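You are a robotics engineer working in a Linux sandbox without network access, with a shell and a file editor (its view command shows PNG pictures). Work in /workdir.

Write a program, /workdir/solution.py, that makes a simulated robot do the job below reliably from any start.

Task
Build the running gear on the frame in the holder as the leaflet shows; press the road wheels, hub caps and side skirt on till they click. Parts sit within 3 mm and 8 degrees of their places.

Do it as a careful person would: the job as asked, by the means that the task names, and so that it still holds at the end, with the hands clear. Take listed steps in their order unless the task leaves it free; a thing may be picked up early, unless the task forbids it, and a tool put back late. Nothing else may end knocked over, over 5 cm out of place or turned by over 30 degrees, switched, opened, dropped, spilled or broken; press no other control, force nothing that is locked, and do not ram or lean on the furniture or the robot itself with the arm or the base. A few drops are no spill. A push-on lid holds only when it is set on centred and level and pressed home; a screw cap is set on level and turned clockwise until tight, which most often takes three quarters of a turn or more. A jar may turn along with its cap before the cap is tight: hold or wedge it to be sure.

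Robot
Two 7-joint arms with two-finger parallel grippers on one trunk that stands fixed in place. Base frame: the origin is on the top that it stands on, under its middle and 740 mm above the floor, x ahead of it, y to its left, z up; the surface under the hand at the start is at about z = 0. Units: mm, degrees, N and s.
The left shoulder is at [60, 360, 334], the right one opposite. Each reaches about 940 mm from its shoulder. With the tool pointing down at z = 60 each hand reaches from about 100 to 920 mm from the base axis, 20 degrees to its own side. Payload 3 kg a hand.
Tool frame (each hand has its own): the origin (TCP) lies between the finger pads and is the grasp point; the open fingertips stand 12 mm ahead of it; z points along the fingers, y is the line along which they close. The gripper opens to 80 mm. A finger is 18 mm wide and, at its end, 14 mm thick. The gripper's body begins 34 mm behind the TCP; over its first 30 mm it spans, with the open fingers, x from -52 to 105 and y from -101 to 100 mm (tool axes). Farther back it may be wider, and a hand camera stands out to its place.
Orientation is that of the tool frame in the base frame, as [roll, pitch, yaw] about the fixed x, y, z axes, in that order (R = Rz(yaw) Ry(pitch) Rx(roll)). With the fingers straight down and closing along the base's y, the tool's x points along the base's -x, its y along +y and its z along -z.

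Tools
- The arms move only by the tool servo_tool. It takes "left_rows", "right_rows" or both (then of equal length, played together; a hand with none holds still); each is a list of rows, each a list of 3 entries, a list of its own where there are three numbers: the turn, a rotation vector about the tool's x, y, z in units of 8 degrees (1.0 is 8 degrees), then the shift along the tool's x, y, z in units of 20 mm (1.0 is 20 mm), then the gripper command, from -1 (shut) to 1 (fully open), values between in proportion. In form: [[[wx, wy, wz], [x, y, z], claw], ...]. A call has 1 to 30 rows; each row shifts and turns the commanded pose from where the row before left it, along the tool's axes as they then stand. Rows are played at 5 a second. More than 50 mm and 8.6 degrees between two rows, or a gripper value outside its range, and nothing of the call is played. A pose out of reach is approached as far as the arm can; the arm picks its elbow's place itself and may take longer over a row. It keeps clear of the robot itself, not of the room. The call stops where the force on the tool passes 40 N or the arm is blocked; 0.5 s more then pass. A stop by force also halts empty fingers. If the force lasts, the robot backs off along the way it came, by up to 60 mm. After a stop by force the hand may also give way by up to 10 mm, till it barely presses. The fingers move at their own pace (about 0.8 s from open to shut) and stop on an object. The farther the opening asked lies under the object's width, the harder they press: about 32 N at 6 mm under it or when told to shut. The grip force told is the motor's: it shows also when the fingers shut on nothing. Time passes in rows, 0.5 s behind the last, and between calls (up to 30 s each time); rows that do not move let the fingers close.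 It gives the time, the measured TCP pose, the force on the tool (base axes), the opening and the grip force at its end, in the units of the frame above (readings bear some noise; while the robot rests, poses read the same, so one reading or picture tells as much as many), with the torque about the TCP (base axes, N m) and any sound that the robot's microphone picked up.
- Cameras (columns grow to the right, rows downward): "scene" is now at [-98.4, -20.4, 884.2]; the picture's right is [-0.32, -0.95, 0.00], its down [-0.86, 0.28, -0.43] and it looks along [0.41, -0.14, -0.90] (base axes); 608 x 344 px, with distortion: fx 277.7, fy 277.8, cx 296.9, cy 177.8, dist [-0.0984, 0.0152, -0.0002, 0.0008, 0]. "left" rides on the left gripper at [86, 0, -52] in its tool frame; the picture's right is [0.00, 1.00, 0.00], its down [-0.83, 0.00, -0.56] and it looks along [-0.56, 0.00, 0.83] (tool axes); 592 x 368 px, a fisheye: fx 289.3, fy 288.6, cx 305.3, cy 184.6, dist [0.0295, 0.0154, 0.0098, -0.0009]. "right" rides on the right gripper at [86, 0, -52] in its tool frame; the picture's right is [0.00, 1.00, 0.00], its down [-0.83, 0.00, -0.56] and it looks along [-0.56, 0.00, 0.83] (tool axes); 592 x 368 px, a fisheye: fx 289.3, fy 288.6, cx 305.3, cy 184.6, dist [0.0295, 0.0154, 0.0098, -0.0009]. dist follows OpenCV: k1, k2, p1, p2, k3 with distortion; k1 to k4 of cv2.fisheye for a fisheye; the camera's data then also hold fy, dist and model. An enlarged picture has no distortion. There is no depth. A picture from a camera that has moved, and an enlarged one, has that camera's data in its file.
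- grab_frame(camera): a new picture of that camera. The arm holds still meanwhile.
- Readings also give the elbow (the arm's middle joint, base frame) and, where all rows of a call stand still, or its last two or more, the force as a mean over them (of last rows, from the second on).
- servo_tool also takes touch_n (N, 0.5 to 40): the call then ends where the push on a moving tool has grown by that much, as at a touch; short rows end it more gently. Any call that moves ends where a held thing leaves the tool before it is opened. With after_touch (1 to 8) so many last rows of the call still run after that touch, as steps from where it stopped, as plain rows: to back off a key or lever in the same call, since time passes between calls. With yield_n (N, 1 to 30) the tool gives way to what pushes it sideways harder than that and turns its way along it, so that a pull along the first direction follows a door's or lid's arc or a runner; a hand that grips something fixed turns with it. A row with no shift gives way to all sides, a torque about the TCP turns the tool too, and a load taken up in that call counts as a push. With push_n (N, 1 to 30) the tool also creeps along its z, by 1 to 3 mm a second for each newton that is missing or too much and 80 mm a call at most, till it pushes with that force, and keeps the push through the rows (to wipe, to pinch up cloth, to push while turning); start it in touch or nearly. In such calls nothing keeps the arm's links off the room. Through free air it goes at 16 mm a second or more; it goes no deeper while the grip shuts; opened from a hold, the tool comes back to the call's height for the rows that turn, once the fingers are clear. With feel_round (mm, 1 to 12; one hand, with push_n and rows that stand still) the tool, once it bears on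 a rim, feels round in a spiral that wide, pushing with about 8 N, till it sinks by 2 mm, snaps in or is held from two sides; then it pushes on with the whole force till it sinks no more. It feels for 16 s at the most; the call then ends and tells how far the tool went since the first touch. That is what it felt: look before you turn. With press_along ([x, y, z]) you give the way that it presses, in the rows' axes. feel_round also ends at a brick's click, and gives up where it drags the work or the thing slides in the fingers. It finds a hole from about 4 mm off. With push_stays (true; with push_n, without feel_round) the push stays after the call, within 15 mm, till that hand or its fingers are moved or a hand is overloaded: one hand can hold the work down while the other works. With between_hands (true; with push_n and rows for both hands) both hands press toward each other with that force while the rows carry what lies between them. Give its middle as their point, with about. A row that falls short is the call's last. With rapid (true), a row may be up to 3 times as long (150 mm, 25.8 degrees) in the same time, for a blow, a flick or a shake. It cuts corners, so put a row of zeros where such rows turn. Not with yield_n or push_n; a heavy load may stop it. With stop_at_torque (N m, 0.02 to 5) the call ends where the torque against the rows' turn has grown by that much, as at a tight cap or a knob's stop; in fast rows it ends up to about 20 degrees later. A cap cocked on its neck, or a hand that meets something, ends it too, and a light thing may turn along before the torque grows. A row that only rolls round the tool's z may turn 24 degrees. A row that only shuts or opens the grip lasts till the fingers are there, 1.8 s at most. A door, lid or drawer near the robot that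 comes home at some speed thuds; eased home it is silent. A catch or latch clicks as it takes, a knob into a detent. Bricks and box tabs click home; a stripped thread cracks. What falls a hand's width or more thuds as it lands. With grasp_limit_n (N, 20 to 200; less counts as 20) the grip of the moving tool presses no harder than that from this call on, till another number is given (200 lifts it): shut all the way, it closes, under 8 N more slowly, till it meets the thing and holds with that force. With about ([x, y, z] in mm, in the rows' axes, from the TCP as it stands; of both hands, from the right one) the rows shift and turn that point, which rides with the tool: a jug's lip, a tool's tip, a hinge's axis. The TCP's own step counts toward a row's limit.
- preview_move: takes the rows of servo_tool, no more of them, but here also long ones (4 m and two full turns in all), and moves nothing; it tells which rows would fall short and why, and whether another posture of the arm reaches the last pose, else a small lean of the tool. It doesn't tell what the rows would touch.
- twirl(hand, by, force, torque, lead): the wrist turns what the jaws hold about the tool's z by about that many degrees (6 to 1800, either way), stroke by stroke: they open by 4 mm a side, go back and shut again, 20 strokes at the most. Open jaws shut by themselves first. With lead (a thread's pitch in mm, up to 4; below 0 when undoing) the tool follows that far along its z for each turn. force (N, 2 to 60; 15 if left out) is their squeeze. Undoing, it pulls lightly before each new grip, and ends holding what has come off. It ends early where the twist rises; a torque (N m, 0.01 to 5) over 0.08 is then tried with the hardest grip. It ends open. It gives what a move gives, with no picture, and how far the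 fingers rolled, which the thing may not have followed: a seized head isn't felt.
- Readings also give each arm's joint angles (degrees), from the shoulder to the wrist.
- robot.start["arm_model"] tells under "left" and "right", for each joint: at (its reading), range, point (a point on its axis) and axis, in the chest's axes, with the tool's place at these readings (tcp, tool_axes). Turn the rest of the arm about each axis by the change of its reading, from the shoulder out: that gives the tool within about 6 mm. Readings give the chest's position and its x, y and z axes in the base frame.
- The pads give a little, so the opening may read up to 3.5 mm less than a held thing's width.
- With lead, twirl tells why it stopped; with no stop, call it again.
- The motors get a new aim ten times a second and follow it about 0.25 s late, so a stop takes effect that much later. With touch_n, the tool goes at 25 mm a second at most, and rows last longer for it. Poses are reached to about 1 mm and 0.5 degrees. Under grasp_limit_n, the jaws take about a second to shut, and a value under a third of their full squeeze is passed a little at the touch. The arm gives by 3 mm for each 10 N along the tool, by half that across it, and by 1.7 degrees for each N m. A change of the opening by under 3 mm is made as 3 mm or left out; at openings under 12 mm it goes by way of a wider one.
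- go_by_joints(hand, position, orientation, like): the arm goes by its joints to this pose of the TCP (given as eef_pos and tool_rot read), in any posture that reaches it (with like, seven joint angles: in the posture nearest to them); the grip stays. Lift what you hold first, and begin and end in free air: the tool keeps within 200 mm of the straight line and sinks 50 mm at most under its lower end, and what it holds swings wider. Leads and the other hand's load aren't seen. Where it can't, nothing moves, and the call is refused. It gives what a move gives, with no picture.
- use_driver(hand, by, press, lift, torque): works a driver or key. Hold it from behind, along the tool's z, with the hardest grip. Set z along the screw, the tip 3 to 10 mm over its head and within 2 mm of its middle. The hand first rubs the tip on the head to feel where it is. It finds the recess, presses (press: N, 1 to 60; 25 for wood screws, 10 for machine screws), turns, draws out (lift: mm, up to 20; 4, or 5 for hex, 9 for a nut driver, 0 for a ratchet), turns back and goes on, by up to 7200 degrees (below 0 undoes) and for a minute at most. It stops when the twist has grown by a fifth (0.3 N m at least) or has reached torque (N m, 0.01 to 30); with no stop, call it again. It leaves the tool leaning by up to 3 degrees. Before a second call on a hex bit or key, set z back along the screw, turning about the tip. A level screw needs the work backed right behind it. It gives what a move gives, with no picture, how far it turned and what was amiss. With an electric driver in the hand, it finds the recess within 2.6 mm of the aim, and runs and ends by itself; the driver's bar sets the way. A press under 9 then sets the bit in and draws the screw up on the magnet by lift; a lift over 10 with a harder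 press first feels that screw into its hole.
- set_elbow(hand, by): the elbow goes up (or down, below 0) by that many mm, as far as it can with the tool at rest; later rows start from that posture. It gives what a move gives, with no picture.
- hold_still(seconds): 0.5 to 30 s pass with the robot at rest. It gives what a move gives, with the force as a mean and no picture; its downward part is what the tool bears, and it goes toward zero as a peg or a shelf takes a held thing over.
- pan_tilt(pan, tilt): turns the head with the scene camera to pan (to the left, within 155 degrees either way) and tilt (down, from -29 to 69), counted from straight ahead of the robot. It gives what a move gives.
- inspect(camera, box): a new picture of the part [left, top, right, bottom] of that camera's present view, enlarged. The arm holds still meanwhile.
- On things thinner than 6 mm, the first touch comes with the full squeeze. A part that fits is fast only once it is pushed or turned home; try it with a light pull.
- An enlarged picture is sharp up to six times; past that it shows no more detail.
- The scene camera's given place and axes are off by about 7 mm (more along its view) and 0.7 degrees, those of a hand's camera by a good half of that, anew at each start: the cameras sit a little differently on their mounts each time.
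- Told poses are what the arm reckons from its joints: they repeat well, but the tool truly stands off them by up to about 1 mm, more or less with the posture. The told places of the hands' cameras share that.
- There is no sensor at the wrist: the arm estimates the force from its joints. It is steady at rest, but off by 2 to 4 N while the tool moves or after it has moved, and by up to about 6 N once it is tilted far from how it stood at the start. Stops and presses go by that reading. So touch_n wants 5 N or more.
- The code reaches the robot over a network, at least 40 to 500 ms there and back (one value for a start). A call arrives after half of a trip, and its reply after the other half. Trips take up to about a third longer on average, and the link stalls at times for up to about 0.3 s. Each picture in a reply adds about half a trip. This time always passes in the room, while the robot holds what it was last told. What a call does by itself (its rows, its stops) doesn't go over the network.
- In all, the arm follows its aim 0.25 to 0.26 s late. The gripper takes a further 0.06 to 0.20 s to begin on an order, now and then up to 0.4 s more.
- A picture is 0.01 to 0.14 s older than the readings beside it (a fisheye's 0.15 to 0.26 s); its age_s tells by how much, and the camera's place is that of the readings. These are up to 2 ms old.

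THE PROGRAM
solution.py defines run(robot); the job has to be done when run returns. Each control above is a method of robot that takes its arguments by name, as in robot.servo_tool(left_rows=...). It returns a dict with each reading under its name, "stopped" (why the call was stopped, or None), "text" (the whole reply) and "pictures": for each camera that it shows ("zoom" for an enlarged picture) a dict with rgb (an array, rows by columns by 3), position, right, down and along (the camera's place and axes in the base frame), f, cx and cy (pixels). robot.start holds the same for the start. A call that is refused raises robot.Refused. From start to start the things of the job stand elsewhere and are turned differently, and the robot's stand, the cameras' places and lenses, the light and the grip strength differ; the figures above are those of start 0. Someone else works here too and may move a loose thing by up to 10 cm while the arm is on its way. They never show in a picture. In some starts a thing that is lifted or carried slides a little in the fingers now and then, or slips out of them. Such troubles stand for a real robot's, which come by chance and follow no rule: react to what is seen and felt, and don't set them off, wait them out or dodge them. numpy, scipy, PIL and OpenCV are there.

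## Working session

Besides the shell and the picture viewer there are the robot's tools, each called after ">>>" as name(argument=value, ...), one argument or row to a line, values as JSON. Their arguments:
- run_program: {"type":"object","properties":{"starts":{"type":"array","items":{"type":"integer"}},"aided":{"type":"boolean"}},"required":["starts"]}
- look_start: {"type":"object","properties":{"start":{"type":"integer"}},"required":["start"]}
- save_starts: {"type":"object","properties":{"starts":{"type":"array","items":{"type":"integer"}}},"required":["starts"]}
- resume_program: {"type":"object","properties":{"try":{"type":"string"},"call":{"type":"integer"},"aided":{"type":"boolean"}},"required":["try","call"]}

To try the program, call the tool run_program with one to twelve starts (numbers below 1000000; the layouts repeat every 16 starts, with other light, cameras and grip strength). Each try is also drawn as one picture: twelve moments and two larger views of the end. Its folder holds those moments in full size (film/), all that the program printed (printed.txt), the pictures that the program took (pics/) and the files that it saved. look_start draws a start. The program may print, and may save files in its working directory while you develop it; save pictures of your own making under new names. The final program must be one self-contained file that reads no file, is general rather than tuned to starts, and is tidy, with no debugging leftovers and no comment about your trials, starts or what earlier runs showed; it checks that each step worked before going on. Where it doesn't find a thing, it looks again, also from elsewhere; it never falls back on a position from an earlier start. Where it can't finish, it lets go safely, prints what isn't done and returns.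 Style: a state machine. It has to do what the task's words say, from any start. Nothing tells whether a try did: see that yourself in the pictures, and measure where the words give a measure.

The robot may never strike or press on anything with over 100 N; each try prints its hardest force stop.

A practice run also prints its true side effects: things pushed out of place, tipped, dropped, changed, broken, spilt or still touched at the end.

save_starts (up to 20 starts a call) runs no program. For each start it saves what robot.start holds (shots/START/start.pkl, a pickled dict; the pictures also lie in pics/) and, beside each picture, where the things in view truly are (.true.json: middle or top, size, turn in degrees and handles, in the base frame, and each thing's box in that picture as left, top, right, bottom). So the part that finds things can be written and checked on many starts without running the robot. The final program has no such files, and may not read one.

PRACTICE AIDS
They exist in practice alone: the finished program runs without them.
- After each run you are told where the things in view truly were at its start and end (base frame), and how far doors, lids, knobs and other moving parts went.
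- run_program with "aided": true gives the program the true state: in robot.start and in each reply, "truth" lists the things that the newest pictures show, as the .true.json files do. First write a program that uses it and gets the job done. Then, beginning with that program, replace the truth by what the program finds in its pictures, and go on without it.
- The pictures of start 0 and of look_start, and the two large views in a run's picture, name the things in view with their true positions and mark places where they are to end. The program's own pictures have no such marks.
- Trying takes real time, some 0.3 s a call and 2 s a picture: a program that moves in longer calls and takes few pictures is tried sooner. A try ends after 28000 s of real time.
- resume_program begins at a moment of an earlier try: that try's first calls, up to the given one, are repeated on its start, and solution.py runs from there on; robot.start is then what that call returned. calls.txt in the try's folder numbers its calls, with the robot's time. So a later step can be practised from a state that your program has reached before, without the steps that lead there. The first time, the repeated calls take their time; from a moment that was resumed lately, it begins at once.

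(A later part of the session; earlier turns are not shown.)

View /workdir/runs/002_start1/pics/000_scene.png

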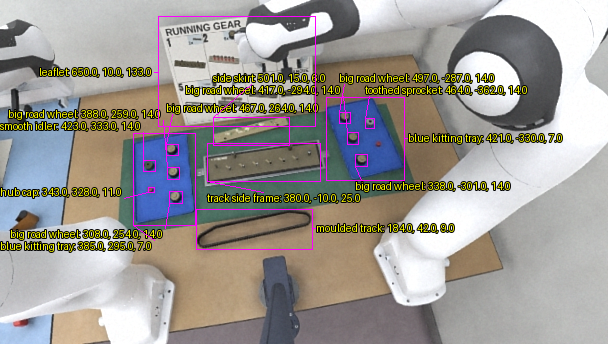

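```bash
cd /workdir; python3 -c "
import json,pickle
for s in range(16):
    seen={}
    for c in ['scene','left','right']:
        for t in json.load(open(f'shots/{s}/pics/000_{c}.true.json'))['things']:
            seen[(t['name'],tuple(t['centre']))]=t
    d=pickle.load(open(f'shots/{s}/start.pkl','rb'))
    print('---',s,d['left_eef_pos'],d['right_eef_pos'],d['pictures']['scene']['position'], d['text'].split('\n')[-1], d['pictures']['scene']['rgb'].shape, d['pictures']['scene']['f'],d['pictures']['left']['rgb'].shape,d['pictures']['left']['f'])
    for k,t in sorted(seen.items()):
        print('   ',t['name'],t['centre'],t['size'],t['yaw'],t['foot_top_z'], [ (a,b) for a,b in t.items() if a not in ('name','centre','size','yaw','tilt','foot_top_z','box')])
"
python3 -c "
from PIL import Image
W=Image.new('RGB',(608*3,344*3))
for i in range(9):
    im=Image.open(f'/workdir/shots/{i}/pics/000_scene.png'); W.paste(im,((i%3)*608,(i//3)*344))
W.save('/workdir/pics/m0.png')
W=Image.new('RGB',(608*3,344*3))
for i in range(7):
    im=Image.open(f'/workdir/shots/{i+9}/pics/000_scene.png'); W.paste(im,((i%3)*608,(i//3)*344))
W.save('/workdir/pics/m1.png')
"
```

```text
--- 0 [614.4, 272.6, 337.0] [542.2, -204.8, 300.9] [-98.4 -20.4 884.2] head pan, tilt: [-18.4, 64.4] (344, 608, 3) 277.7 (368, 592, 3) 289.3
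    big road wheel [213.0, 180.0, 14.0] [32.0, 32.0, 16.0] -92.0 [6.0, 22.0] []
    big road wheel [293.0, 177.0, 14.0] [32.0, 32.0, 16.0] -92.0 [6.0, 22.0] []
    big road wheel [294.0, -419.0, 14.0] [32.0, 32.0, 16.0] -76.0 [6.0, 22.0] []
    big road wheel [372.0, -401.0, 14.0] [32.0, 32.0, 16.0] -76.0 [6.0, 22.0] []
    big road wheel [373.0, 175.0, 14.0] [32.0, 32.0, 16.0] -92.0 [6.0, 22.0] []
    big road wheel [450.0, -382.0, 14.0] [32.0, 32.0, 16.0] -76.0 [6.0, 22.0] []
    blue kitting tray [380.0, -435.0, 7.0] [170.0, 270.0, 11.0] -76.0 [2.0, 13.0] []
    hub cap [350.0, -480.0, 11.0] [15.0, 15.0, 11.0] -76.0 [6.0, 17.0] []
    leaflet [643.0, -85.0, 133.0] [420.0, 193.0, 265.0] -89.0 [0.0, 265.0] []
    moulded track [244.0, -63.0, 11.0] [317.0, 53.0, 18.0] 88.0 [2.0, 20.0] []
    side skirt [487.0, -78.0, 6.0] [236.0, 34.0, 9.0] -83.0 [2.0, 11.0] []
    smooth idler [336.0, 248.0, 14.0] [28.0, 28.0, 16.0] -92.0 [6.0, 22.0] []
    toothed sprocket [428.0, -461.0, 14.0] [28.0, 28.0, 16.0] -76.0 [6.0, 22.0] []
    track side frame [380.0, -110.0, 25.0] [330.0, 74.0, 34.0] -90.0 [8.0, 42.0] []
--- 1 [478.4, 494.6, 274.8] [509.2, -90.2, 262.3] [-96.8 -10.4 883.5] head pan, tilt: [-9.3, 65.1] (344, 608, 3) 328.0 (368, 592, 3) 289.3
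    big road wheel [308.0, 254.0, 14.0] [32.0, 32.0, 16.0] -86.0 [6.0, 22.0] []
    big road wheel [338.0, -301.0, 14.0] [32.0, 32.0, 16.0] -85.0 [6.0, 22.0] []
    big road wheel [388.0, 259.0, 14.0] [32.0, 32.0, 16.0] -86.0 [6.0, 22.0] []
    big road wheel [417.0, -294.0, 14.0] [32.0, 32.0, 16.0] -85.0 [6.0, 22.0] []
    big road wheel [467.0, 264.0, 14.0] [32.0, 32.0, 16.0] -86.0 [6.0, 22.0] []
    big road wheel [497.0, -287.0, 14.0] [32.0, 32.0, 16.0] -85.0 [6.0, 22.0] []
    blue kitting tray [385.0, 295.0, 7.0] [170.0, 270.0, 11.0] -86.0 [2.0, 13.0] []
    blue kitting tray [421.0, -330.0, 7.0] [170.0, 270.0, 11.0] -85.0 [2.0, 13.0] []
    hub cap [343.0, 328.0, 11.0] [15.0, 15.0, 11.0] -86.0 [6.0, 17.0] []
    hub cap [384.0, -369.0, 11.0] [15.0, 15.0, 11.0] -85.0 [6.0, 17.0] []
    leaflet [650.0, 10.0, 133.0] [420.0, 193.0, 265.0] -91.0 [0.0, 265.0] []
    moulded track [184.0, 42.0, 9.0] [317.0, 53.0, 18.0] 93.0 [0.0, 18.0] []
    side skirt [501.0, 15.0, 6.0] [236.0, 34.0, 9.0] 98.0 [2.0, 11.0] []
    smooth idler [423.0, 333.0, 14.0] [28.0, 28.0, 16.0] -86.0 [6.0, 22.0] []
    toothed sprocket [464.0, -362.0, 14.0] [28.0, 28.0, 16.0] -85.0 [6.0, 22.0] []
    track side frame [380.0, -10.0, 25.0] [330.0, 74.0, 34.0] -90.0 [8.0, 42.0] []
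--- 2 [519.1, 396.9, 338.6] [581.5, -126.7, 276.7] [-9.790e+01 -4.000e-01  8.819e+02] head pan, tilt: [-0.4, 66.5] (344, 608, 3) 281.9 (368, 592, 3) 289.3
    big road wheel [259.0, 250.0, 14.0] [32.0, 32.0, 16.0] -112.0 [6.0, 22.0] []
    big road wheel [334.0, 221.0, 14.0] [32.0, 32.0, 16.0] -112.0 [6.0, 22.0] []
    big road wheel [391.0, -370.0, 14.0] [32.0, 32.0, 16.0] -87.0 [6.0, 22.0] []
    big road wheel [408.0, 191.0, 14.0] [32.0, 32.0, 16.0] -112.0 [6.0, 22.0] []
    big road wheel [471.0, -366.0, 14.0] [32.0, 32.0, 16.0] -87.0 [6.0, 22.0] []
    big road wheel [551.0, -362.0, 14.0] [32.0, 32.0, 16.0] -87.0 [6.0, 22.0] []
    blue kitting tray [347.0, 254.0, 7.0] [170.0, 270.0, 11.0] -112.0 [2.0, 13.0] []
    blue kitting tray [473.0, -402.0, 7.0] [170.0, 270.0, 11.0] -87.0 [2.0, 13.0] []
    hub cap [323.0, 302.0, 11.0] [15.0, 15.0, 11.0] -112.0 [6.0, 17.0] []
    hub cap [435.0, -440.0, 11.0] [15.0, 15.0, 11.0] -87.0 [6.0, 17.0] []
    leaflet [648.0, -59.0, 133.0] [420.0, 193.0, 265.0] -92.0 [0.0, 265.0] []
    moulded track [132.0, -104.0, 9.0] [317.0, 53.0, 18.0] -97.0 [0.0, 18.0] []
    side skirt [465.0, -63.0, 6.0] [236.0, 34.0, 9.0] -82.0 [2.0, 11.0] []
    smooth idler [398.0, 272.0, 14.0] [28.0, 28.0, 16.0] -112.0 [6.0, 22.0] []
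    toothed sprocket [515.0, -436.0, 14.0] [28.0, 28.0, 16.0] -87.0 [6.0, 22.0] []
    track side frame [380.0, -60.0, 25.0] [330.0, 74.0, 34.0] -90.0 [8.0, 42.0] []
--- 3 [504.9, 443.1, 256.5] [636.8, -39.5, 285.0] [-95.3   6.8 879.3] head pan, tilt: [5.9, 65.5] (344, 608, 3) 320.4 (368, 592, 3) 289.3
    big road wheel [295.0, -332.0, 14.0] [32.0, 32.0, 16.0] -86.0 [6.0, 22.0] []
    big road wheel [357.0, 282.0, 14.0] [32.0, 32.0, 16.0] -82.0 [6.0, 22.0] []
    big road wheel [375.0, -327.0, 14.0] [32.0, 32.0, 16.0] -86.0 [6.0, 22.0] []
    big road wheel [436.0, 293.0, 14.0] [32.0, 32.0, 16.0] -82.0 [6.0, 22.0] []
    big road wheel [455.0, -322.0, 14.0] [32.0, 32.0, 16.0] -86.0 [6.0, 22.0] []
    big road wheel [515.0, 303.0, 14.0] [32.0, 32.0, 16.0] -82.0 [6.0, 22.0] []
    blue kitting tray [431.0, 328.0, 7.0] [170.0, 270.0, 11.0] -82.0 [2.0, 13.0] []
    hub cap [340.0, -401.0, 11.0] [15.0, 15.0, 11.0] -86.0 [6.0, 17.0] []
    hub cap [387.0, 359.0, 11.0] [15.0, 15.0, 11.0] -82.0 [6.0, 17.0] []
    leaflet [644.0, -17.0, 133.0] [420.0, 193.0, 265.0] -89.0 [0.0, 265.0] []
    moulded track [130.0, -7.0, 9.0] [317.0, 53.0, 18.0] -81.0 [0.0, 18.0] []
    side skirt [284.0, 13.0, 6.0] [236.0, 34.0, 9.0] -84.0 [2.0, 11.0] []
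    smooth idler [466.0, 369.0, 14.0] [28.0, 28.0, 16.0] -82.0 [6.0, 22.0] []
    toothed sprocket [420.0, -396.0, 14.0] [28.0, 28.0, 16.0] -86.0 [6.0, 22.0] []
    track side frame [380.0, -10.0, 25.0] [330.0, 74.0, 34.0] -90.0 [8.0, 42.0] []
--- 4 [511.7, 459.3, 332.6] [554.4, -77.8, 333.4] [-98.    7.8 882.3] head pan, tilt: [7.1, 66.2] (344, 608, 3) 297.6 (368, 592, 3) 289.3
    big road wheel [230.0, 235.0, 14.0] [32.0, 32.0, 16.0] -70.0 [6.0, 22.0] []
    big road wheel [305.0, 263.0, 14.0] [32.0, 32.0, 16.0] -70.0 [6.0, 22.0] []
    big road wheel [370.0, -316.0, 14.0] [32.0, 32.0, 16.0] -96.0 [6.0, 22.0] []
    big road wheel [380.0, 291.0, 14.0] [32.0, 32.0, 16.0] -70.0 [6.0, 22.0] []
    big road wheel [450.0, -324.0, 14.0] [32.0, 32.0, 16.0] -96.0 [6.0, 22.0] []
    big road wheel [529.0, -332.0, 14.0] [32.0, 32.0, 16.0] -96.0 [6.0, 22.0] []
    blue kitting tray [292.0, 297.0, 7.0] [170.0, 270.0, 11.0] -70.0 [2.0, 13.0] []
    blue kitting tray [446.0, -360.0, 7.0] [170.0, 270.0, 11.0] -96.0 [2.0, 13.0] []
    hub cap [242.0, 316.0, 11.0] [15.0, 15.0, 11.0] -70.0 [6.0, 17.0] []
    hub cap [402.0, -391.0, 11.0] [15.0, 15.0, 11.0] -96.0 [6.0, 17.0] []
    leaflet [648.0, -10.0, 133.0] [420.0, 193.0, 265.0] -90.0 [0.0, 265.0] []
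    moulded track [199.0, -12.0, 10.0] [317.0, 53.0, 18.0] 113.0 [0.0, 21.0] []
    side skirt [497.0, 62.0, 6.0] [236.0, 34.0, 9.0] -95.0 [2.0, 11.0] []
    smooth idler [317.0, 344.0, 14.0] [28.0, 28.0, 16.0] -70.0 [6.0, 22.0] []
    toothed sprocket [482.0, -399.0, 14.0] [28.0, 28.0, 16.0] -96.0 [6.0, 22.0] []
    track side frame [380.0, -10.0, 25.0] [330.0, 74.0, 34.0] -90.0 [8.0, 42.0] []
--- 5 [405.3, 474.6, 297.1] [557.3, 53.3, 327.1] [-96.8 -11.5 883.7] head pan, tilt: [-10.3, 64.9] (344, 608, 3) 275.2 (368, 592, 3) 289.3
    big road wheel [296.0, -298.0, 14.0] [32.0, 32.0, 16.0] -120.0 [6.0, 22.0] []
    big road wheel [322.0, 321.0, 14.0] [32.0, 32.0, 16.0] -92.0 [6.0, 22.0] []
    big road wheel [365.0, -339.0, 14.0] [32.0, 32.0, 16.0] -120.0 [6.0, 22.0] []
    big road wheel [402.0, 318.0, 14.0] [32.0, 32.0, 16.0] -92.0 [6.0, 22.0] []
    big road wheel [435.0, -379.0, 14.0] [32.0, 32.0, 16.0] -120.0 [6.0, 22.0] []
    big road wheel [482.0, 315.0, 14.0] [32.0, 32.0, 16.0] -92.0 [6.0, 22.0] []
    blue kitting tray [403.0, 354.0, 7.0] [170.0, 270.0, 11.0] -92.0 [2.0, 13.0] []
    hub cap [295.0, -381.0, 11.0] [15.0, 15.0, 11.0] -120.0 [6.0, 17.0] []
    hub cap [364.0, 392.0, 11.0] [15.0, 15.0, 11.0] -92.0 [6.0, 17.0] []
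    leaflet [644.0, -6.0, 133.0] [420.0, 193.0, 265.0] -91.0 [0.0, 265.0] []
    moulded track [231.0, -29.0, 11.0] [317.0, 53.0, 18.0] -76.0 [2.0, 20.0] []
    red tape gun [158.0, 704.0, 29.0] [307.0, 125.0, 58.0] 10.0 [0.0, 58.0] [('handles', [[69.0, 671.0, 29.0]])]
    side skirt [464.0, -3.0, 6.0] [236.0, 34.0, 9.0] -84.0 [2.0, 11.0] []
    smooth idler [444.0, 389.0, 14.0] [28.0, 28.0, 16.0] -92.0 [6.0, 22.0] []
    toothed sprocket [364.0, -421.0, 14.0] [28.0, 28.0, 16.0] -120.0 [6.0, 22.0] []
    track side frame [380.0, -10.0, 25.0] [330.0, 74.0, 34.0] -90.0 [8.0, 42.0] []
--- 6 [430.2, 515.7, 347.1] [677.9, -19.8, 310.1] [-94.1   8.  885.5] head pan, tilt: [6.9, 63.3] (344, 608, 3) 276.2 (368, 592, 3) 289.3
    big road wheel [253.0, -293.0, 14.0] [32.0, 32.0, 16.0] -91.0 [6.0, 22.0] []
    big road wheel [333.0, -294.0, 14.0] [32.0, 32.0, 16.0] -91.0 [6.0, 22.0] []
    big road wheel [359.0, 283.0, 14.0] [32.0, 32.0, 16.0] -74.0 [6.0, 22.0] []
    big road wheel [413.0, -296.0, 14.0] [32.0, 32.0, 16.0] -91.0 [6.0, 22.0] []
    big road wheel [436.0, 305.0, 14.0] [32.0, 32.0, 16.0] -74.0 [6.0, 22.0] []
    big road wheel [513.0, 326.0, 14.0] [32.0, 32.0, 16.0] -74.0 [6.0, 22.0] []
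    blue kitting tray [426.0, 339.0, 7.0] [170.0, 270.0, 11.0] -74.0 [2.0, 13.0] []
    hub cap [377.0, 363.0, 11.0] [15.0, 15.0, 11.0] -74.0 [6.0, 17.0] []
    leaflet [648.0, -10.0, 133.0] [420.0, 193.0, 265.0] -90.0 [0.0, 265.0] []
    moulded track [202.0, 4.0, 10.0] [317.0, 53.0, 18.0] 90.0 [0.0, 20.0] []
    red tape gun [158.0, 704.0, 29.0] [307.0, 125.0, 58.0] 10.0 [0.0, 58.0] [('handles', [[69.0, 671.0, 29.0]])]
    side skirt [510.0, -26.0, 6.0] [236.0, 34.0, 9.0] -92.0 [2.0, 11.0] []
    smooth idler [454.0, 385.0, 14.0] [28.0, 28.0, 16.0] -74.0 [6.0, 22.0] []
    toothed sprocket [371.0, -367.0, 14.0] [28.0, 28.0, 16.0] -91.0 [6.0, 22.0] []
    track side frame [380.0, -10.0, 25.0] [330.0, 74.0, 34.0] -90.0 [8.0, 42.0] []
--- 7 [343.1, 449.8, 314.7] [524.0, -18.3, 292.2] [-93.2   2.7 885.9] head pan, tilt: [2.3, 63.0] (344, 608, 3) 278.3 (368, 592, 3) 289.3
    big road wheel [226.0, -245.0, 14.0] [32.0, 32.0, 16.0] -98.0 [6.0, 22.0] []
    big road wheel [305.0, -255.0, 14.0] [32.0, 32.0, 16.0] -98.0 [6.0, 22.0] []
    big road wheel [385.0, -266.0, 14.0] [32.0, 32.0, 16.0] -98.0 [6.0, 22.0] []
    big road wheel [408.0, 344.0, 14.0] [32.0, 32.0, 16.0] -99.0 [6.0, 22.0] []
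    big road wheel [487.0, 331.0, 14.0] [32.0, 32.0, 16.0] -99.0 [6.0, 22.0] []
    big road wheel [566.0, 319.0, 14.0] [32.0, 32.0, 16.0] -99.0 [6.0, 22.0] []
    blue kitting tray [492.0, 367.0, 7.0] [170.0, 270.0, 11.0] -99.0 [2.0, 13.0] []
    hub cap [256.0, -321.0, 11.0] [15.0, 15.0, 11.0] -98.0 [6.0, 17.0] []
    hub cap [458.0, 409.0, 11.0] [15.0, 15.0, 11.0] -99.0 [6.0, 17.0] []
    leaflet [639.0, -16.0, 133.0] [420.0, 193.0, 265.0] -90.0 [0.0, 265.0] []
    moulded track [238.0, -9.0, 11.0] [317.0, 53.0, 18.0] 104.0 [2.0, 20.0] []
    side skirt [484.0, 39.0, 6.0] [236.0, 34.0, 9.0] -83.0 [2.0, 11.0] []
    smooth idler [537.0, 396.0, 14.0] [28.0, 28.0, 16.0] -99.0 [6.0, 22.0] []
    toothed sprocket [336.0, -332.0, 14.0] [28.0, 28.0, 16.0] -98.0 [6.0, 22.0] []
    track side frame [380.0, 40.0, 25.0] [330.0, 74.0, 34.0] -90.0 [8.0, 42.0] []
--- 8 [428.2, 491.1, 351.0] [535.1, 57.1, 253.6] [-9.390e+01  7.000e-01  8.852e+02] head pan, tilt: [0.6, 63.5] (344, 608, 3) 320.7 (368, 592, 3) 289.3
    big road wheel [221.0, -283.0, 14.0] [32.0, 32.0, 16.0] -101.0 [6.0, 22.0] []
    big road wheel [229.0, 287.0, 14.0] [32.0, 32.0, 16.0] -83.0 [6.0, 22.0] []
    big road wheel [299.0, -298.0, 14.0] [32.0, 32.0, 16.0] -101.0 [6.0, 22.0] []
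    big road wheel [309.0, 297.0, 14.0] [32.0, 32.0, 16.0] -83.0 [6.0, 22.0] []
    big road wheel [378.0, -314.0, 14.0] [32.0, 32.0, 16.0] -101.0 [6.0, 22.0] []
    big road wheel [388.0, 307.0, 14.0] [32.0, 32.0, 16.0] -83.0 [6.0, 22.0] []
    blue kitting tray [304.0, 333.0, 7.0] [170.0, 270.0, 11.0] -83.0 [2.0, 13.0] []
    hub cap [246.0, -361.0, 11.0] [15.0, 15.0, 11.0] -101.0 [6.0, 17.0] []
    hub cap [260.0, 364.0, 11.0] [15.0, 15.0, 11.0] -83.0 [6.0, 17.0] []
    leaflet [642.0, -16.0, 133.0] [420.0, 193.0, 265.0] -92.0 [0.0, 265.0] []
    moulded track [233.0, 3.0, 11.0] [317.0, 53.0, 18.0] -92.0 [2.0, 20.0] []
    side skirt [478.0, 73.0, 6.0] [236.0, 34.0, 9.0] -94.0 [2.0, 11.0] []
    smooth idler [340.0, 373.0, 14.0] [28.0, 28.0, 16.0] -83.0 [6.0, 22.0] []
    toothed sprocket [324.0, -377.0, 14.0] [28.0, 28.0, 16.0] -101.0 [6.0, 22.0] []
    track side frame [380.0, -10.0, 25.0] [330.0, 74.0, 34.0] -90.0 [8.0, 42.0] []
--- 9 [468.7, 450.6, 351.1] [589.4, 4.0, 252.0] [-96.1   9.7 884. ] head pan, tilt: [8.6, 64.7] (344, 608, 3) 272.7 (368, 592, 3) 289.3
    big road wheel [271.0, 251.0, 14.0] [32.0, 32.0, 16.0] -69.0 [6.0, 22.0] []
    big road wheel [291.0, -330.0, 14.0] [32.0, 32.0, 16.0] -92.0 [6.0, 22.0] []
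    big road wheel [346.0, 280.0, 14.0] [32.0, 32.0, 16.0] -69.0 [6.0, 22.0] []
    big road wheel [371.0, -333.0, 14.0] [32.0, 32.0, 16.0] -92.0 [6.0, 22.0] []
    big road wheel [420.0, 309.0, 14.0] [32.0, 32.0, 16.0] -69.0 [6.0, 22.0] []
    big road wheel [451.0, -335.0, 14.0] [32.0, 32.0, 16.0] -92.0 [6.0, 22.0] []
    blue kitting tray [332.0, 313.0, 7.0] [170.0, 270.0, 11.0] -69.0 [2.0, 13.0] []
    hub cap [282.0, 332.0, 11.0] [15.0, 15.0, 11.0] -69.0 [6.0, 17.0] []
    leaflet [650.0, -41.0, 133.0] [420.0, 193.0, 265.0] -90.0 [0.0, 265.0] []
    moulded track [230.0, -55.0, 11.0] [317.0, 53.0, 18.0] -92.0 [2.0, 20.0] []
    side skirt [495.0, 37.0, 6.0] [236.0, 34.0, 9.0] 88.0 [2.0, 11.0] []
    smooth idler [357.0, 362.0, 14.0] [28.0, 28.0, 16.0] -69.0 [6.0, 22.0] []
    toothed sprocket [408.0, -406.0, 14.0] [28.0, 28.0, 16.0] -92.0 [6.0, 22.0] []
    track side frame [380.0, -10.0, 25.0] [330.0, 74.0, 34.0] -90.0 [8.0, 42.0] []
--- 10 [468.8, 481.2, 295.8] [620.1, 34.3, 342.3] [-91.8  12.4 888.1] head pan, tilt: [10.3, 61.1] (344, 608, 3) 274.7 (368, 592, 3) 289.3
    big road wheel [199.0, -290.0, 14.0] [32.0, 32.0, 16.0] -93.0 [6.0, 22.0] []
    big road wheel [279.0, -295.0, 14.0] [32.0, 32.0, 16.0] -93.0 [6.0, 22.0] []
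    big road wheel [306.0, 307.0, 14.0] [32.0, 32.0, 16.0] -100.0 [6.0, 22.0] []
    big road wheel [359.0, -300.0, 14.0] [32.0, 32.0, 16.0] -93.0 [6.0, 22.0] []
    big road wheel [385.0, 292.0, 14.0] [32.0, 32.0, 16.0] -100.0 [6.0, 22.0] []
    big road wheel [463.0, 277.0, 14.0] [32.0, 32.0, 16.0] -100.0 [6.0, 22.0] []
    blue kitting tray [391.0, 327.0, 7.0] [170.0, 270.0, 11.0] -100.0 [2.0, 13.0] []
    hub cap [359.0, 370.0, 11.0] [15.0, 15.0, 11.0] -100.0 [6.0, 17.0] []
    leaflet [597.0, -30.0, 133.0] [420.0, 193.0, 265.0] -92.0 [0.0, 265.0] []
    moulded track [120.0, 72.0, 9.0] [317.0, 53.0, 18.0] 85.0 [0.0, 18.0] []
    side skirt [427.0, -96.0, 6.0] [236.0, 34.0, 9.0] 104.0 [2.0, 11.0] []
    smooth idler [437.0, 356.0, 14.0] [28.0, 28.0, 16.0] -100.0 [6.0, 22.0] []
    toothed sprocket [315.0, -369.0, 14.0] [28.0, 28.0, 16.0] -93.0 [6.0, 22.0] []
    track side frame [330.0, -10.0, 25.0] [330.0, 74.0, 34.0] -90.0 [8.0, 42.0] []
--- 11 [468.7, 481.5, 294.7] [530.3, -40.2, 339.3] [-93.   -1.5 886. ] head pan, tilt: [-1.3, 62.9] (344, 608, 3) 319.2 (368, 592, 3) 289.3
    big road wheel [281.0, 294.0, 14.0] [32.0, 32.0, 16.0] -85.0 [6.0, 22.0] []
    big road wheel [340.0, -311.0, 14.0] [32.0, 32.0, 16.0] -101.0 [6.0, 22.0] []
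    big road wheel [361.0, 301.0, 14.0] [32.0, 32.0, 16.0] -85.0 [6.0, 22.0] []
    big road wheel [418.0, -327.0, 14.0] [32.0, 32.0, 16.0] -101.0 [6.0, 22.0] []
    big road wheel [441.0, 307.0, 14.0] [32.0, 32.0, 16.0] -85.0 [6.0, 22.0] []
    big road wheel [497.0, -343.0, 14.0] [32.0, 32.0, 16.0] -101.0 [6.0, 22.0] []
    blue kitting tray [358.0, 336.0, 7.0] [170.0, 270.0, 11.0] -85.0 [2.0, 13.0] []
    hub cap [315.0, 369.0, 11.0] [15.0, 15.0, 11.0] -85.0 [6.0, 17.0] []
    hub cap [365.0, -390.0, 11.0] [15.0, 15.0, 11.0] -101.0 [6.0, 17.0] []
    leaflet [639.0, 7.0, 133.0] [420.0, 193.0, 265.0] -92.0 [0.0, 265.0] []
    moulded track [191.0, 50.0, 10.0] [317.0, 53.0, 18.0] -88.0 [0.0, 20.0] []
    side skirt [488.0, -75.0, 6.0] [236.0, 34.0, 9.0] -93.0 [2.0, 11.0] []
    smooth idler [395.0, 376.0, 14.0] [28.0, 28.0, 16.0] -85.0 [6.0, 22.0] []
    toothed sprocket [443.0, -406.0, 14.0] [28.0, 28.0, 16.0] -101.0 [6.0, 22.0] []
    track side frame [380.0, -10.0, 25.0] [330.0, 74.0, 34.0] -90.0 [8.0, 42.0] []
--- 12 [446.1, 495.6, 351.2] [484.6, 23.7, 250.2] [-94.3  14.5 886.3] head pan, tilt: [12.4, 62.6] (344, 608, 3) 303.6 (368, 592, 3) 289.3
    big road wheel [276.0, 388.0, 14.0] [32.0, 32.0, 16.0] -94.0 [6.0, 22.0] []
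    big road wheel [297.0, -209.0, 14.0] [32.0, 32.0, 16.0] -105.0 [6.0, 22.0] []
    big road wheel [356.0, 382.0, 14.0] [32.0, 32.0, 16.0] -94.0 [6.0, 22.0] []
    big road wheel [375.0, -229.0, 14.0] [32.0, 32.0, 16.0] -105.0 [6.0, 22.0] []
    big road wheel [435.0, 377.0, 14.0] [32.0, 32.0, 16.0] -94.0 [6.0, 22.0] []
    big road wheel [452.0, -249.0, 14.0] [32.0, 32.0, 16.0] -105.0 [6.0, 22.0] []
    blue kitting tray [358.0, 418.0, 7.0] [170.0, 270.0, 11.0] -94.0 [2.0, 13.0] []
    blue kitting tray [366.0, -264.0, 7.0] [170.0, 270.0, 11.0] -105.0 [2.0, 13.0] []
    hub cap [318.0, -288.0, 11.0] [15.0, 15.0, 11.0] -105.0 [6.0, 17.0] []
    hub cap [321.0, 457.0, 11.0] [15.0, 15.0, 11.0] -94.0 [6.0, 17.0] []
    leaflet [649.0, 83.0, 133.0] [420.0, 193.0, 265.0] -89.0 [0.0, 265.0] []
    moulded track [266.0, 112.0, 11.0] [317.0, 53.0, 18.0] -90.0 [2.0, 20.0] []
    side skirt [502.0, 18.0, 6.0] [236.0, 34.0, 9.0] -85.0 [2.0, 11.0] []
    smooth idler [400.0, 451.0, 14.0] [28.0, 28.0, 16.0] -94.0 [6.0, 22.0] []
    toothed sprocket [395.0, -309.0, 14.0] [28.0, 28.0, 16.0] -105.0 [6.0, 22.0] []
    track side frame [380.0, 90.0, 25.0] [330.0, 74.0, 34.0] -90.0 [8.0, 42.0] []
--- 13 [364.4, 500.5, 327.5] [531.9, 2.0, 290.0] [-95.    3.6 884.4] head pan, tilt: [3.2, 64.3] (344, 608, 3) 260.0 (368, 592, 3) 289.3
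    big road wheel [216.0, -247.0, 14.0] [32.0, 32.0, 16.0] -91.0 [6.0, 22.0] []
    big road wheel [296.0, -248.0, 14.0] [32.0, 32.0, 16.0] -91.0 [6.0, 22.0] []
    big road wheel [376.0, -249.0, 14.0] [32.0, 32.0, 16.0] -91.0 [6.0, 22.0] []
    big road wheel [411.0, 353.0, 14.0] [32.0, 32.0, 16.0] -97.0 [6.0, 22.0] []
    big road wheel [490.0, 344.0, 14.0] [32.0, 32.0, 16.0] -97.0 [6.0, 22.0] []
    big road wheel [570.0, 335.0, 14.0] [32.0, 32.0, 16.0] -97.0 [6.0, 22.0] []
    blue kitting tray [494.0, 380.0, 7.0] [170.0, 270.0, 11.0] -97.0 [2.0, 13.0] []
    hub cap [255.0, -319.0, 11.0] [15.0, 15.0, 11.0] -91.0 [6.0, 17.0] []
    hub cap [459.0, 420.0, 11.0] [15.0, 15.0, 11.0] -97.0 [6.0, 17.0] []
    leaflet [648.0, 40.0, 133.0] [420.0, 193.0, 265.0] -90.0 [0.0, 265.0] []
    moulded track [202.0, -10.0, 10.0] [317.0, 53.0, 18.0] 112.0 [0.0, 21.0] []
    red tape gun [158.0, 754.0, 29.0] [307.0, 125.0, 58.0] 10.0 [0.0, 58.0] [('handles', [[69.0, 721.0, 29.0]])]
    side skirt [487.0, 88.0, 6.0] [236.0, 34.0, 9.0] 96.0 [2.0, 11.0] []
    smooth idler [538.0, 411.0, 14.0] [28.0, 28.0, 16.0] -97.0 [6.0, 22.0] []
    toothed sprocket [335.0, -321.0, 14.0] [28.0, 28.0, 16.0] -91.0 [6.0, 22.0] []
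    track side frame [380.0, 40.0, 25.0] [330.0, 74.0, 34.0] -90.0 [8.0, 42.0] []
--- 14 [465.5, 484.1, 296.1] [531.8, 6.0, 330.8] [-97.1  -1.9 882.6] head pan, tilt: [-1.8, 65.9] (344, 608, 3) 281.8 (368, 592, 3) 289.3
    big road wheel [198.0, -285.0, 14.0] [32.0, 32.0, 16.0] -83.0 [6.0, 22.0] []
    big road wheel [245.0, 298.0, 14.0] [32.0, 32.0, 16.0] -97.0 [6.0, 22.0] []
    big road wheel [277.0, -275.0, 14.0] [32.0, 32.0, 16.0] -83.0 [6.0, 22.0] []
    big road wheel [324.0, 288.0, 14.0] [32.0, 32.0, 16.0] -97.0 [6.0, 22.0] []
    big road wheel [356.0, -266.0, 14.0] [32.0, 32.0, 16.0] -83.0 [6.0, 22.0] []
    big road wheel [404.0, 279.0, 14.0] [32.0, 32.0, 16.0] -97.0 [6.0, 22.0] []
    blue kitting tray [328.0, 324.0, 7.0] [170.0, 270.0, 11.0] -97.0 [2.0, 13.0] []
    hub cap [246.0, -352.0, 11.0] [15.0, 15.0, 11.0] -83.0 [6.0, 17.0] []
    hub cap [293.0, 365.0, 11.0] [15.0, 15.0, 11.0] -97.0 [6.0, 17.0] []
    leaflet [647.0, 53.0, 133.0] [420.0, 193.0, 265.0] -91.0 [0.0, 265.0] []
    moulded track [202.0, 44.0, 10.0] [317.0, 53.0, 18.0] -63.0 [0.0, 21.0] []
    side skirt [481.0, 11.0, 6.0] [236.0, 34.0, 9.0] -98.0 [2.0, 11.0] []
    smooth idler [372.0, 355.0, 14.0] [28.0, 28.0, 16.0] -97.0 [6.0, 22.0] []
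    toothed sprocket [325.0, -342.0, 14.0] [28.0, 28.0, 16.0] -83.0 [6.0, 22.0] []
    track side frame [380.0, -10.0, 25.0] [330.0, 74.0, 34.0] -90.0 [8.0, 42.0] []
--- 15 [337.3, 502.9, 309.1] [554.6, 77.8, 349.9] [-96.6   1.  883. ] head pan, tilt: [0.8, 65.5] (344, 608, 3) 303.0 (368, 592, 3) 289.3
    big road wheel [195.0, -261.0, 14.0] [32.0, 32.0, 16.0] -92.0 [6.0, 22.0] []
    big road wheel [271.0, 362.0, 14.0] [32.0, 32.0, 16.0] -88.0 [6.0, 22.0] []
    big road wheel [275.0, -264.0, 14.0] [32.0, 32.0, 16.0] -92.0 [6.0, 22.0] []
    big road wheel [351.0, 365.0, 14.0] [32.0, 32.0, 16.0] -88.0 [6.0, 22.0] []
    big road wheel [355.0, -266.0, 14.0] [32.0, 32.0, 16.0] -92.0 [6.0, 22.0] []
    big road wheel [431.0, 369.0, 14.0] [32.0, 32.0, 16.0] -88.0 [6.0, 22.0] []
    blue kitting tray [349.0, 401.0, 7.0] [170.0, 270.0, 11.0] -88.0 [2.0, 13.0] []
    hub cap [233.0, -334.0, 11.0] [15.0, 15.0, 11.0] -92.0 [6.0, 17.0] []
    hub cap [308.0, 435.0, 11.0] [15.0, 15.0, 11.0] -88.0 [6.0, 17.0] []
    leaflet [645.0, 36.0, 133.0] [420.0, 193.0, 265.0] -91.0 [0.0, 265.0] []
    moulded track [211.0, 15.0, 10.0] [317.0, 53.0, 18.0] -63.0 [0.0, 21.0] []
    red tape gun [158.0, 754.0, 29.0] [307.0, 125.0, 58.0] 10.0 [0.0, 58.0] [('handles', [[69.0, 721.0, 29.0]])]
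    side skirt [503.0, 11.0, 6.0] [236.0, 34.0, 9.0] -93.0 [2.0, 11.0] []
    smooth idler [388.0, 439.0, 14.0] [28.0, 28.0, 16.0] -88.0 [6.0, 22.0] []
    toothed sprocket [313.0, -337.0, 14.0] [28.0, 28.0, 16.0] -92.0 [6.0, 22.0] []
    track side frame [380.0, 40.0, 25.0] [330.0, 74.0, 34.0] -90.0 [8.0, 42.0] []
```

View /workdir/pics/m0.png

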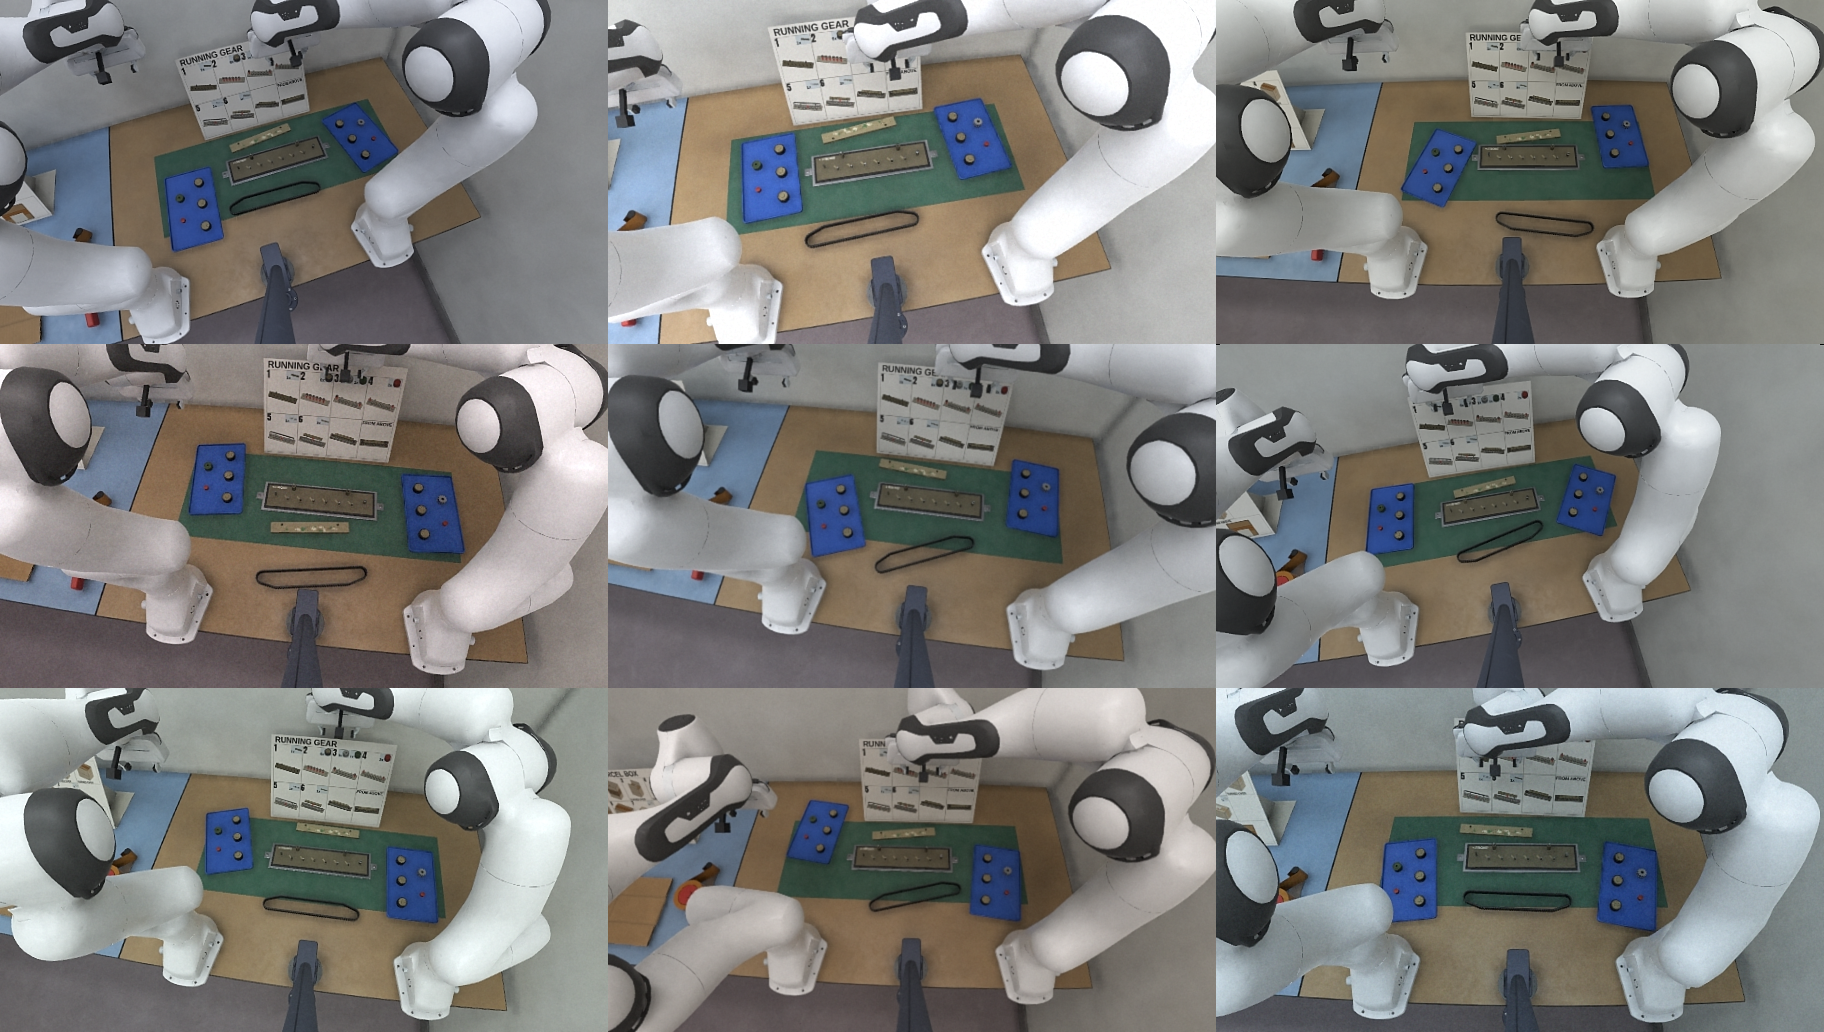

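View /workdir/pics/m1.png

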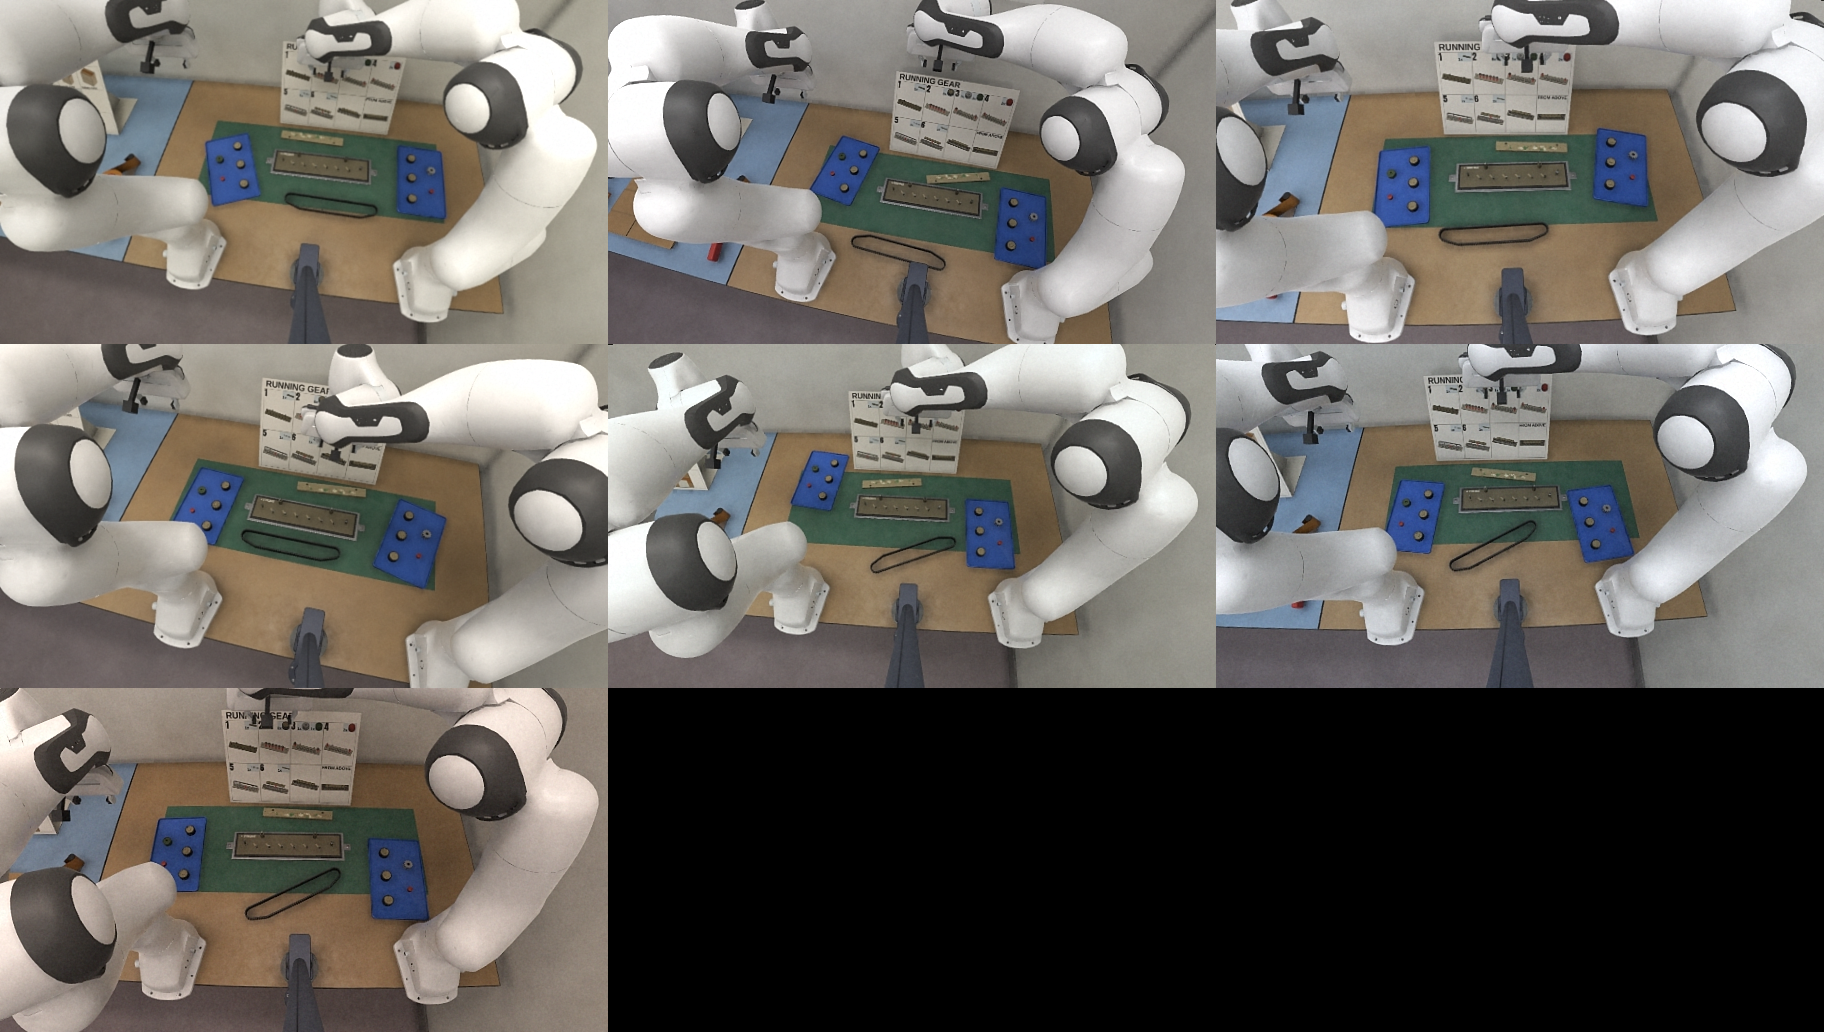

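```bash
mkdir -p /workdir/dev && cd /workdir && cat > dev/lib0.py <<'EOF'
import numpy as np, cv2, pickle, time
from scipy.spatial.transform import Rotation as Rot
from PIL import Image

def rpy(r): return Rot.from_euler('xyz', r, degrees=True).as_matrix()
def Rz(a): return Rot.from_euler('z', a, degrees=True).as_matrix()
def Ry(a): return Rot.from_euler('y', a, degrees=True).as_matrix()
def Rx(a): return Rot.from_euler('x', a, degrees=True).as_matrix()
DOWN = np.diag([-1., 1., -1.])
def down(yaw=0, pitch=0): return Rz(yaw) @ Ry(pitch) @ DOWN

class Bot:
    def __init__(s, robot):
        s.r = robot; s.last = robot.start; s.claw = {'left': 1., 'right': 1.}; s.n = 0
    def pose(s, h):
        return np.array(s.last[h + '_eef_pos'], float), rpy(s.last[h + '_tool_rot'])
    def rows(s, p0, R0, p1, R1, claw, step=40., turn=8., n=None):
        rv = Rot.from_matrix(R0.T @ R1).as_rotvec(degrees=True)
        d = np.asarray(p1, float) - p0
        if n is None:
            n = max(1, int(np.ceil(np.linalg.norm(d) / step)), int(np.ceil(np.linalg.norm(rv) / turn)))
        out = []; R = R0
        for i in range(n):
            out.append([(rv / n / 8).tolist(), (R.T @ d / n / 20).tolist(), claw])
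            R = R @ Rot.from_rotvec(rv / n, degrees=True).as_matrix()
        return out
    def servo(s, **k):
        s.last = s.r.servo_tool(**k); return s.last
    def move(s, h, p, R=None, claw=None, step=40., turn=8., still=0, **k):
        p0, R0 = s.pose(h)
        if R is None: R = R0
        if claw is not None: s.claw[h] = claw
        rows = s.rows(p0, R0, p, R, s.claw[h], step, turn) + [[[0,0,0],[0,0,0],s.claw[h]]] * still
        for i in range(0, len(rows), 30):
            s.servo(**{h + '_rows': rows[i:i + 30]}, **k)
            if s.last['stopped']: break
        q, Q = s.pose(h)
        print('move', h, np.round(p, 1), '->', q, 'rot err', np.round(Rot.from_matrix(R.T @ Q).as_rotvec(degrees=True), 2), 'F', s.last[h + '_force'], 'gap', s.last[h + '_finger_gap'], 'stopped', s.last['stopped'], 't', s.last['time'])
        return s.last
    def save(s, name, rep, cam):
        pic = rep['pictures'][cam]
        Image.fromarray(pic['rgb']).save(name + '.png')
        pickle.dump({k: v for k, v in rep.items()}, open(name + '.pkl', 'wb'))
        return pic
    def grab(s, cam, name):
        return s.save(name, s.r.grab_frame(camera=cam), cam)
    def zoom(s, cam, box, name):
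        return s.save(name, s.r.inspect(camera=cam, box=[int(b) for b in box]), 'zoom')

def project(pic, P):
    P = np.atleast_2d(np.asarray(P, float)) - pic['position']
    x, y, z = P @ pic['right'], P @ pic['down'], P @ pic['along']
    fy = pic.get('fy', pic['f']); m = pic.get('model')
    if m == 'fisheye':
        r = np.hypot(x, y) + 1e-12; t = np.arctan2(r, z); k = pic['dist']
        td = t * (1 + k[0]*t**2 + k[1]*t**4 + k[2]*t**6 + k[3]*t**8)
        u, v = x / r * td, y / r * td
    else:
        u, v = x / z, y / z
        if m == 'radial':
            k1, k2, p1, p2, k3 = pic['dist']; r2 = u*u + v*v
            g = 1 + k1*r2 + k2*r2**2 + k3*r2**3
            u, v = u*g + 2*p1*u*v + p2*(r2 + 2*u*u), v*g + p1*(r2 + 2*v*v) + 2*p2*u*v
    return np.stack([pic['cx'] + pic['f'] * u, pic['cy'] + fy * v], -1)
EOF
cat > dev/e1.py <<'EOF'
def run(robot):
    b = Bot(robot)
    print(robot.start.keys())
    b.move('right', [430, -10, 250], down(0, -25))
    print(b.last['text']); print(b.last.keys(), b.last['pictures'].keys())
    pic = b.grab('right', 'leaf')
    for i, (x0, y0) in enumerate([(x, y) for y in (60, 160, 260) for x in (100, 240, 380)]):
        pass
    b.last
    # leaflet panels
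    for r, (x, z) in enumerate([(610, 180), (570, 65)]):
        for c, y in enumerate([150, 45, -60, -165]):
            u, v = project(pic, [x, y, z])[0]
            p = b.zoom('right', [u - 70, v - 62, u + 70, v + 62], f'leaf_{r}{c}')
            print({k: (v if k != 'rgb' else v.shape) for k, v in p.items()})
    b.move('right', [440, -10, 130], down(0, 0))
    pic = b.grab('right', 'frame')
    for c, y in enumerate([100, -10, -120]):
        u, v = project(pic, [380, y, 20])[0]
        b.zoom('right', [u - 110, max(0, v - 70), u + 110, max(0, v - 70) + 140], f'frame_{c}')
    u, v = project(pic, [497, 62, 6])[0]
    b.zoom('right', [u - 180, v - 70, u + 180, v + 70], 'skirt')
    b.move('right', [230, -10, 150], down(0, 0))
    pic = b.grab('right', 'track')
    b.move('right', [450, -350, 100], down(0, 0))
    pic = b.grab('right', 'tray')
    for nm, P in [('wheel', [450, -324, 14]), ('sprocket', [482, -399, 14]), ('cap', [402, -391, 11])]:
        u, v = project(pic, P)[0]
        b.zoom('right', [u - 50, max(0, v - 50), u + 50, max(0, v - 50) + 100], nm)
    b.move('left', [300, 330, 100], down(0, 0))
    pic = b.grab('left', 'trayl')
    u, v = project(pic, [317, 344, 14])[0]
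    b.zoom('left', [u - 50, max(0, v - 50), u + 50, max(0, v - 50) + 100], 'idler')
EOF
cat dev/lib0.py dev/e1.py > solution.py
```

```text
(no output)
```

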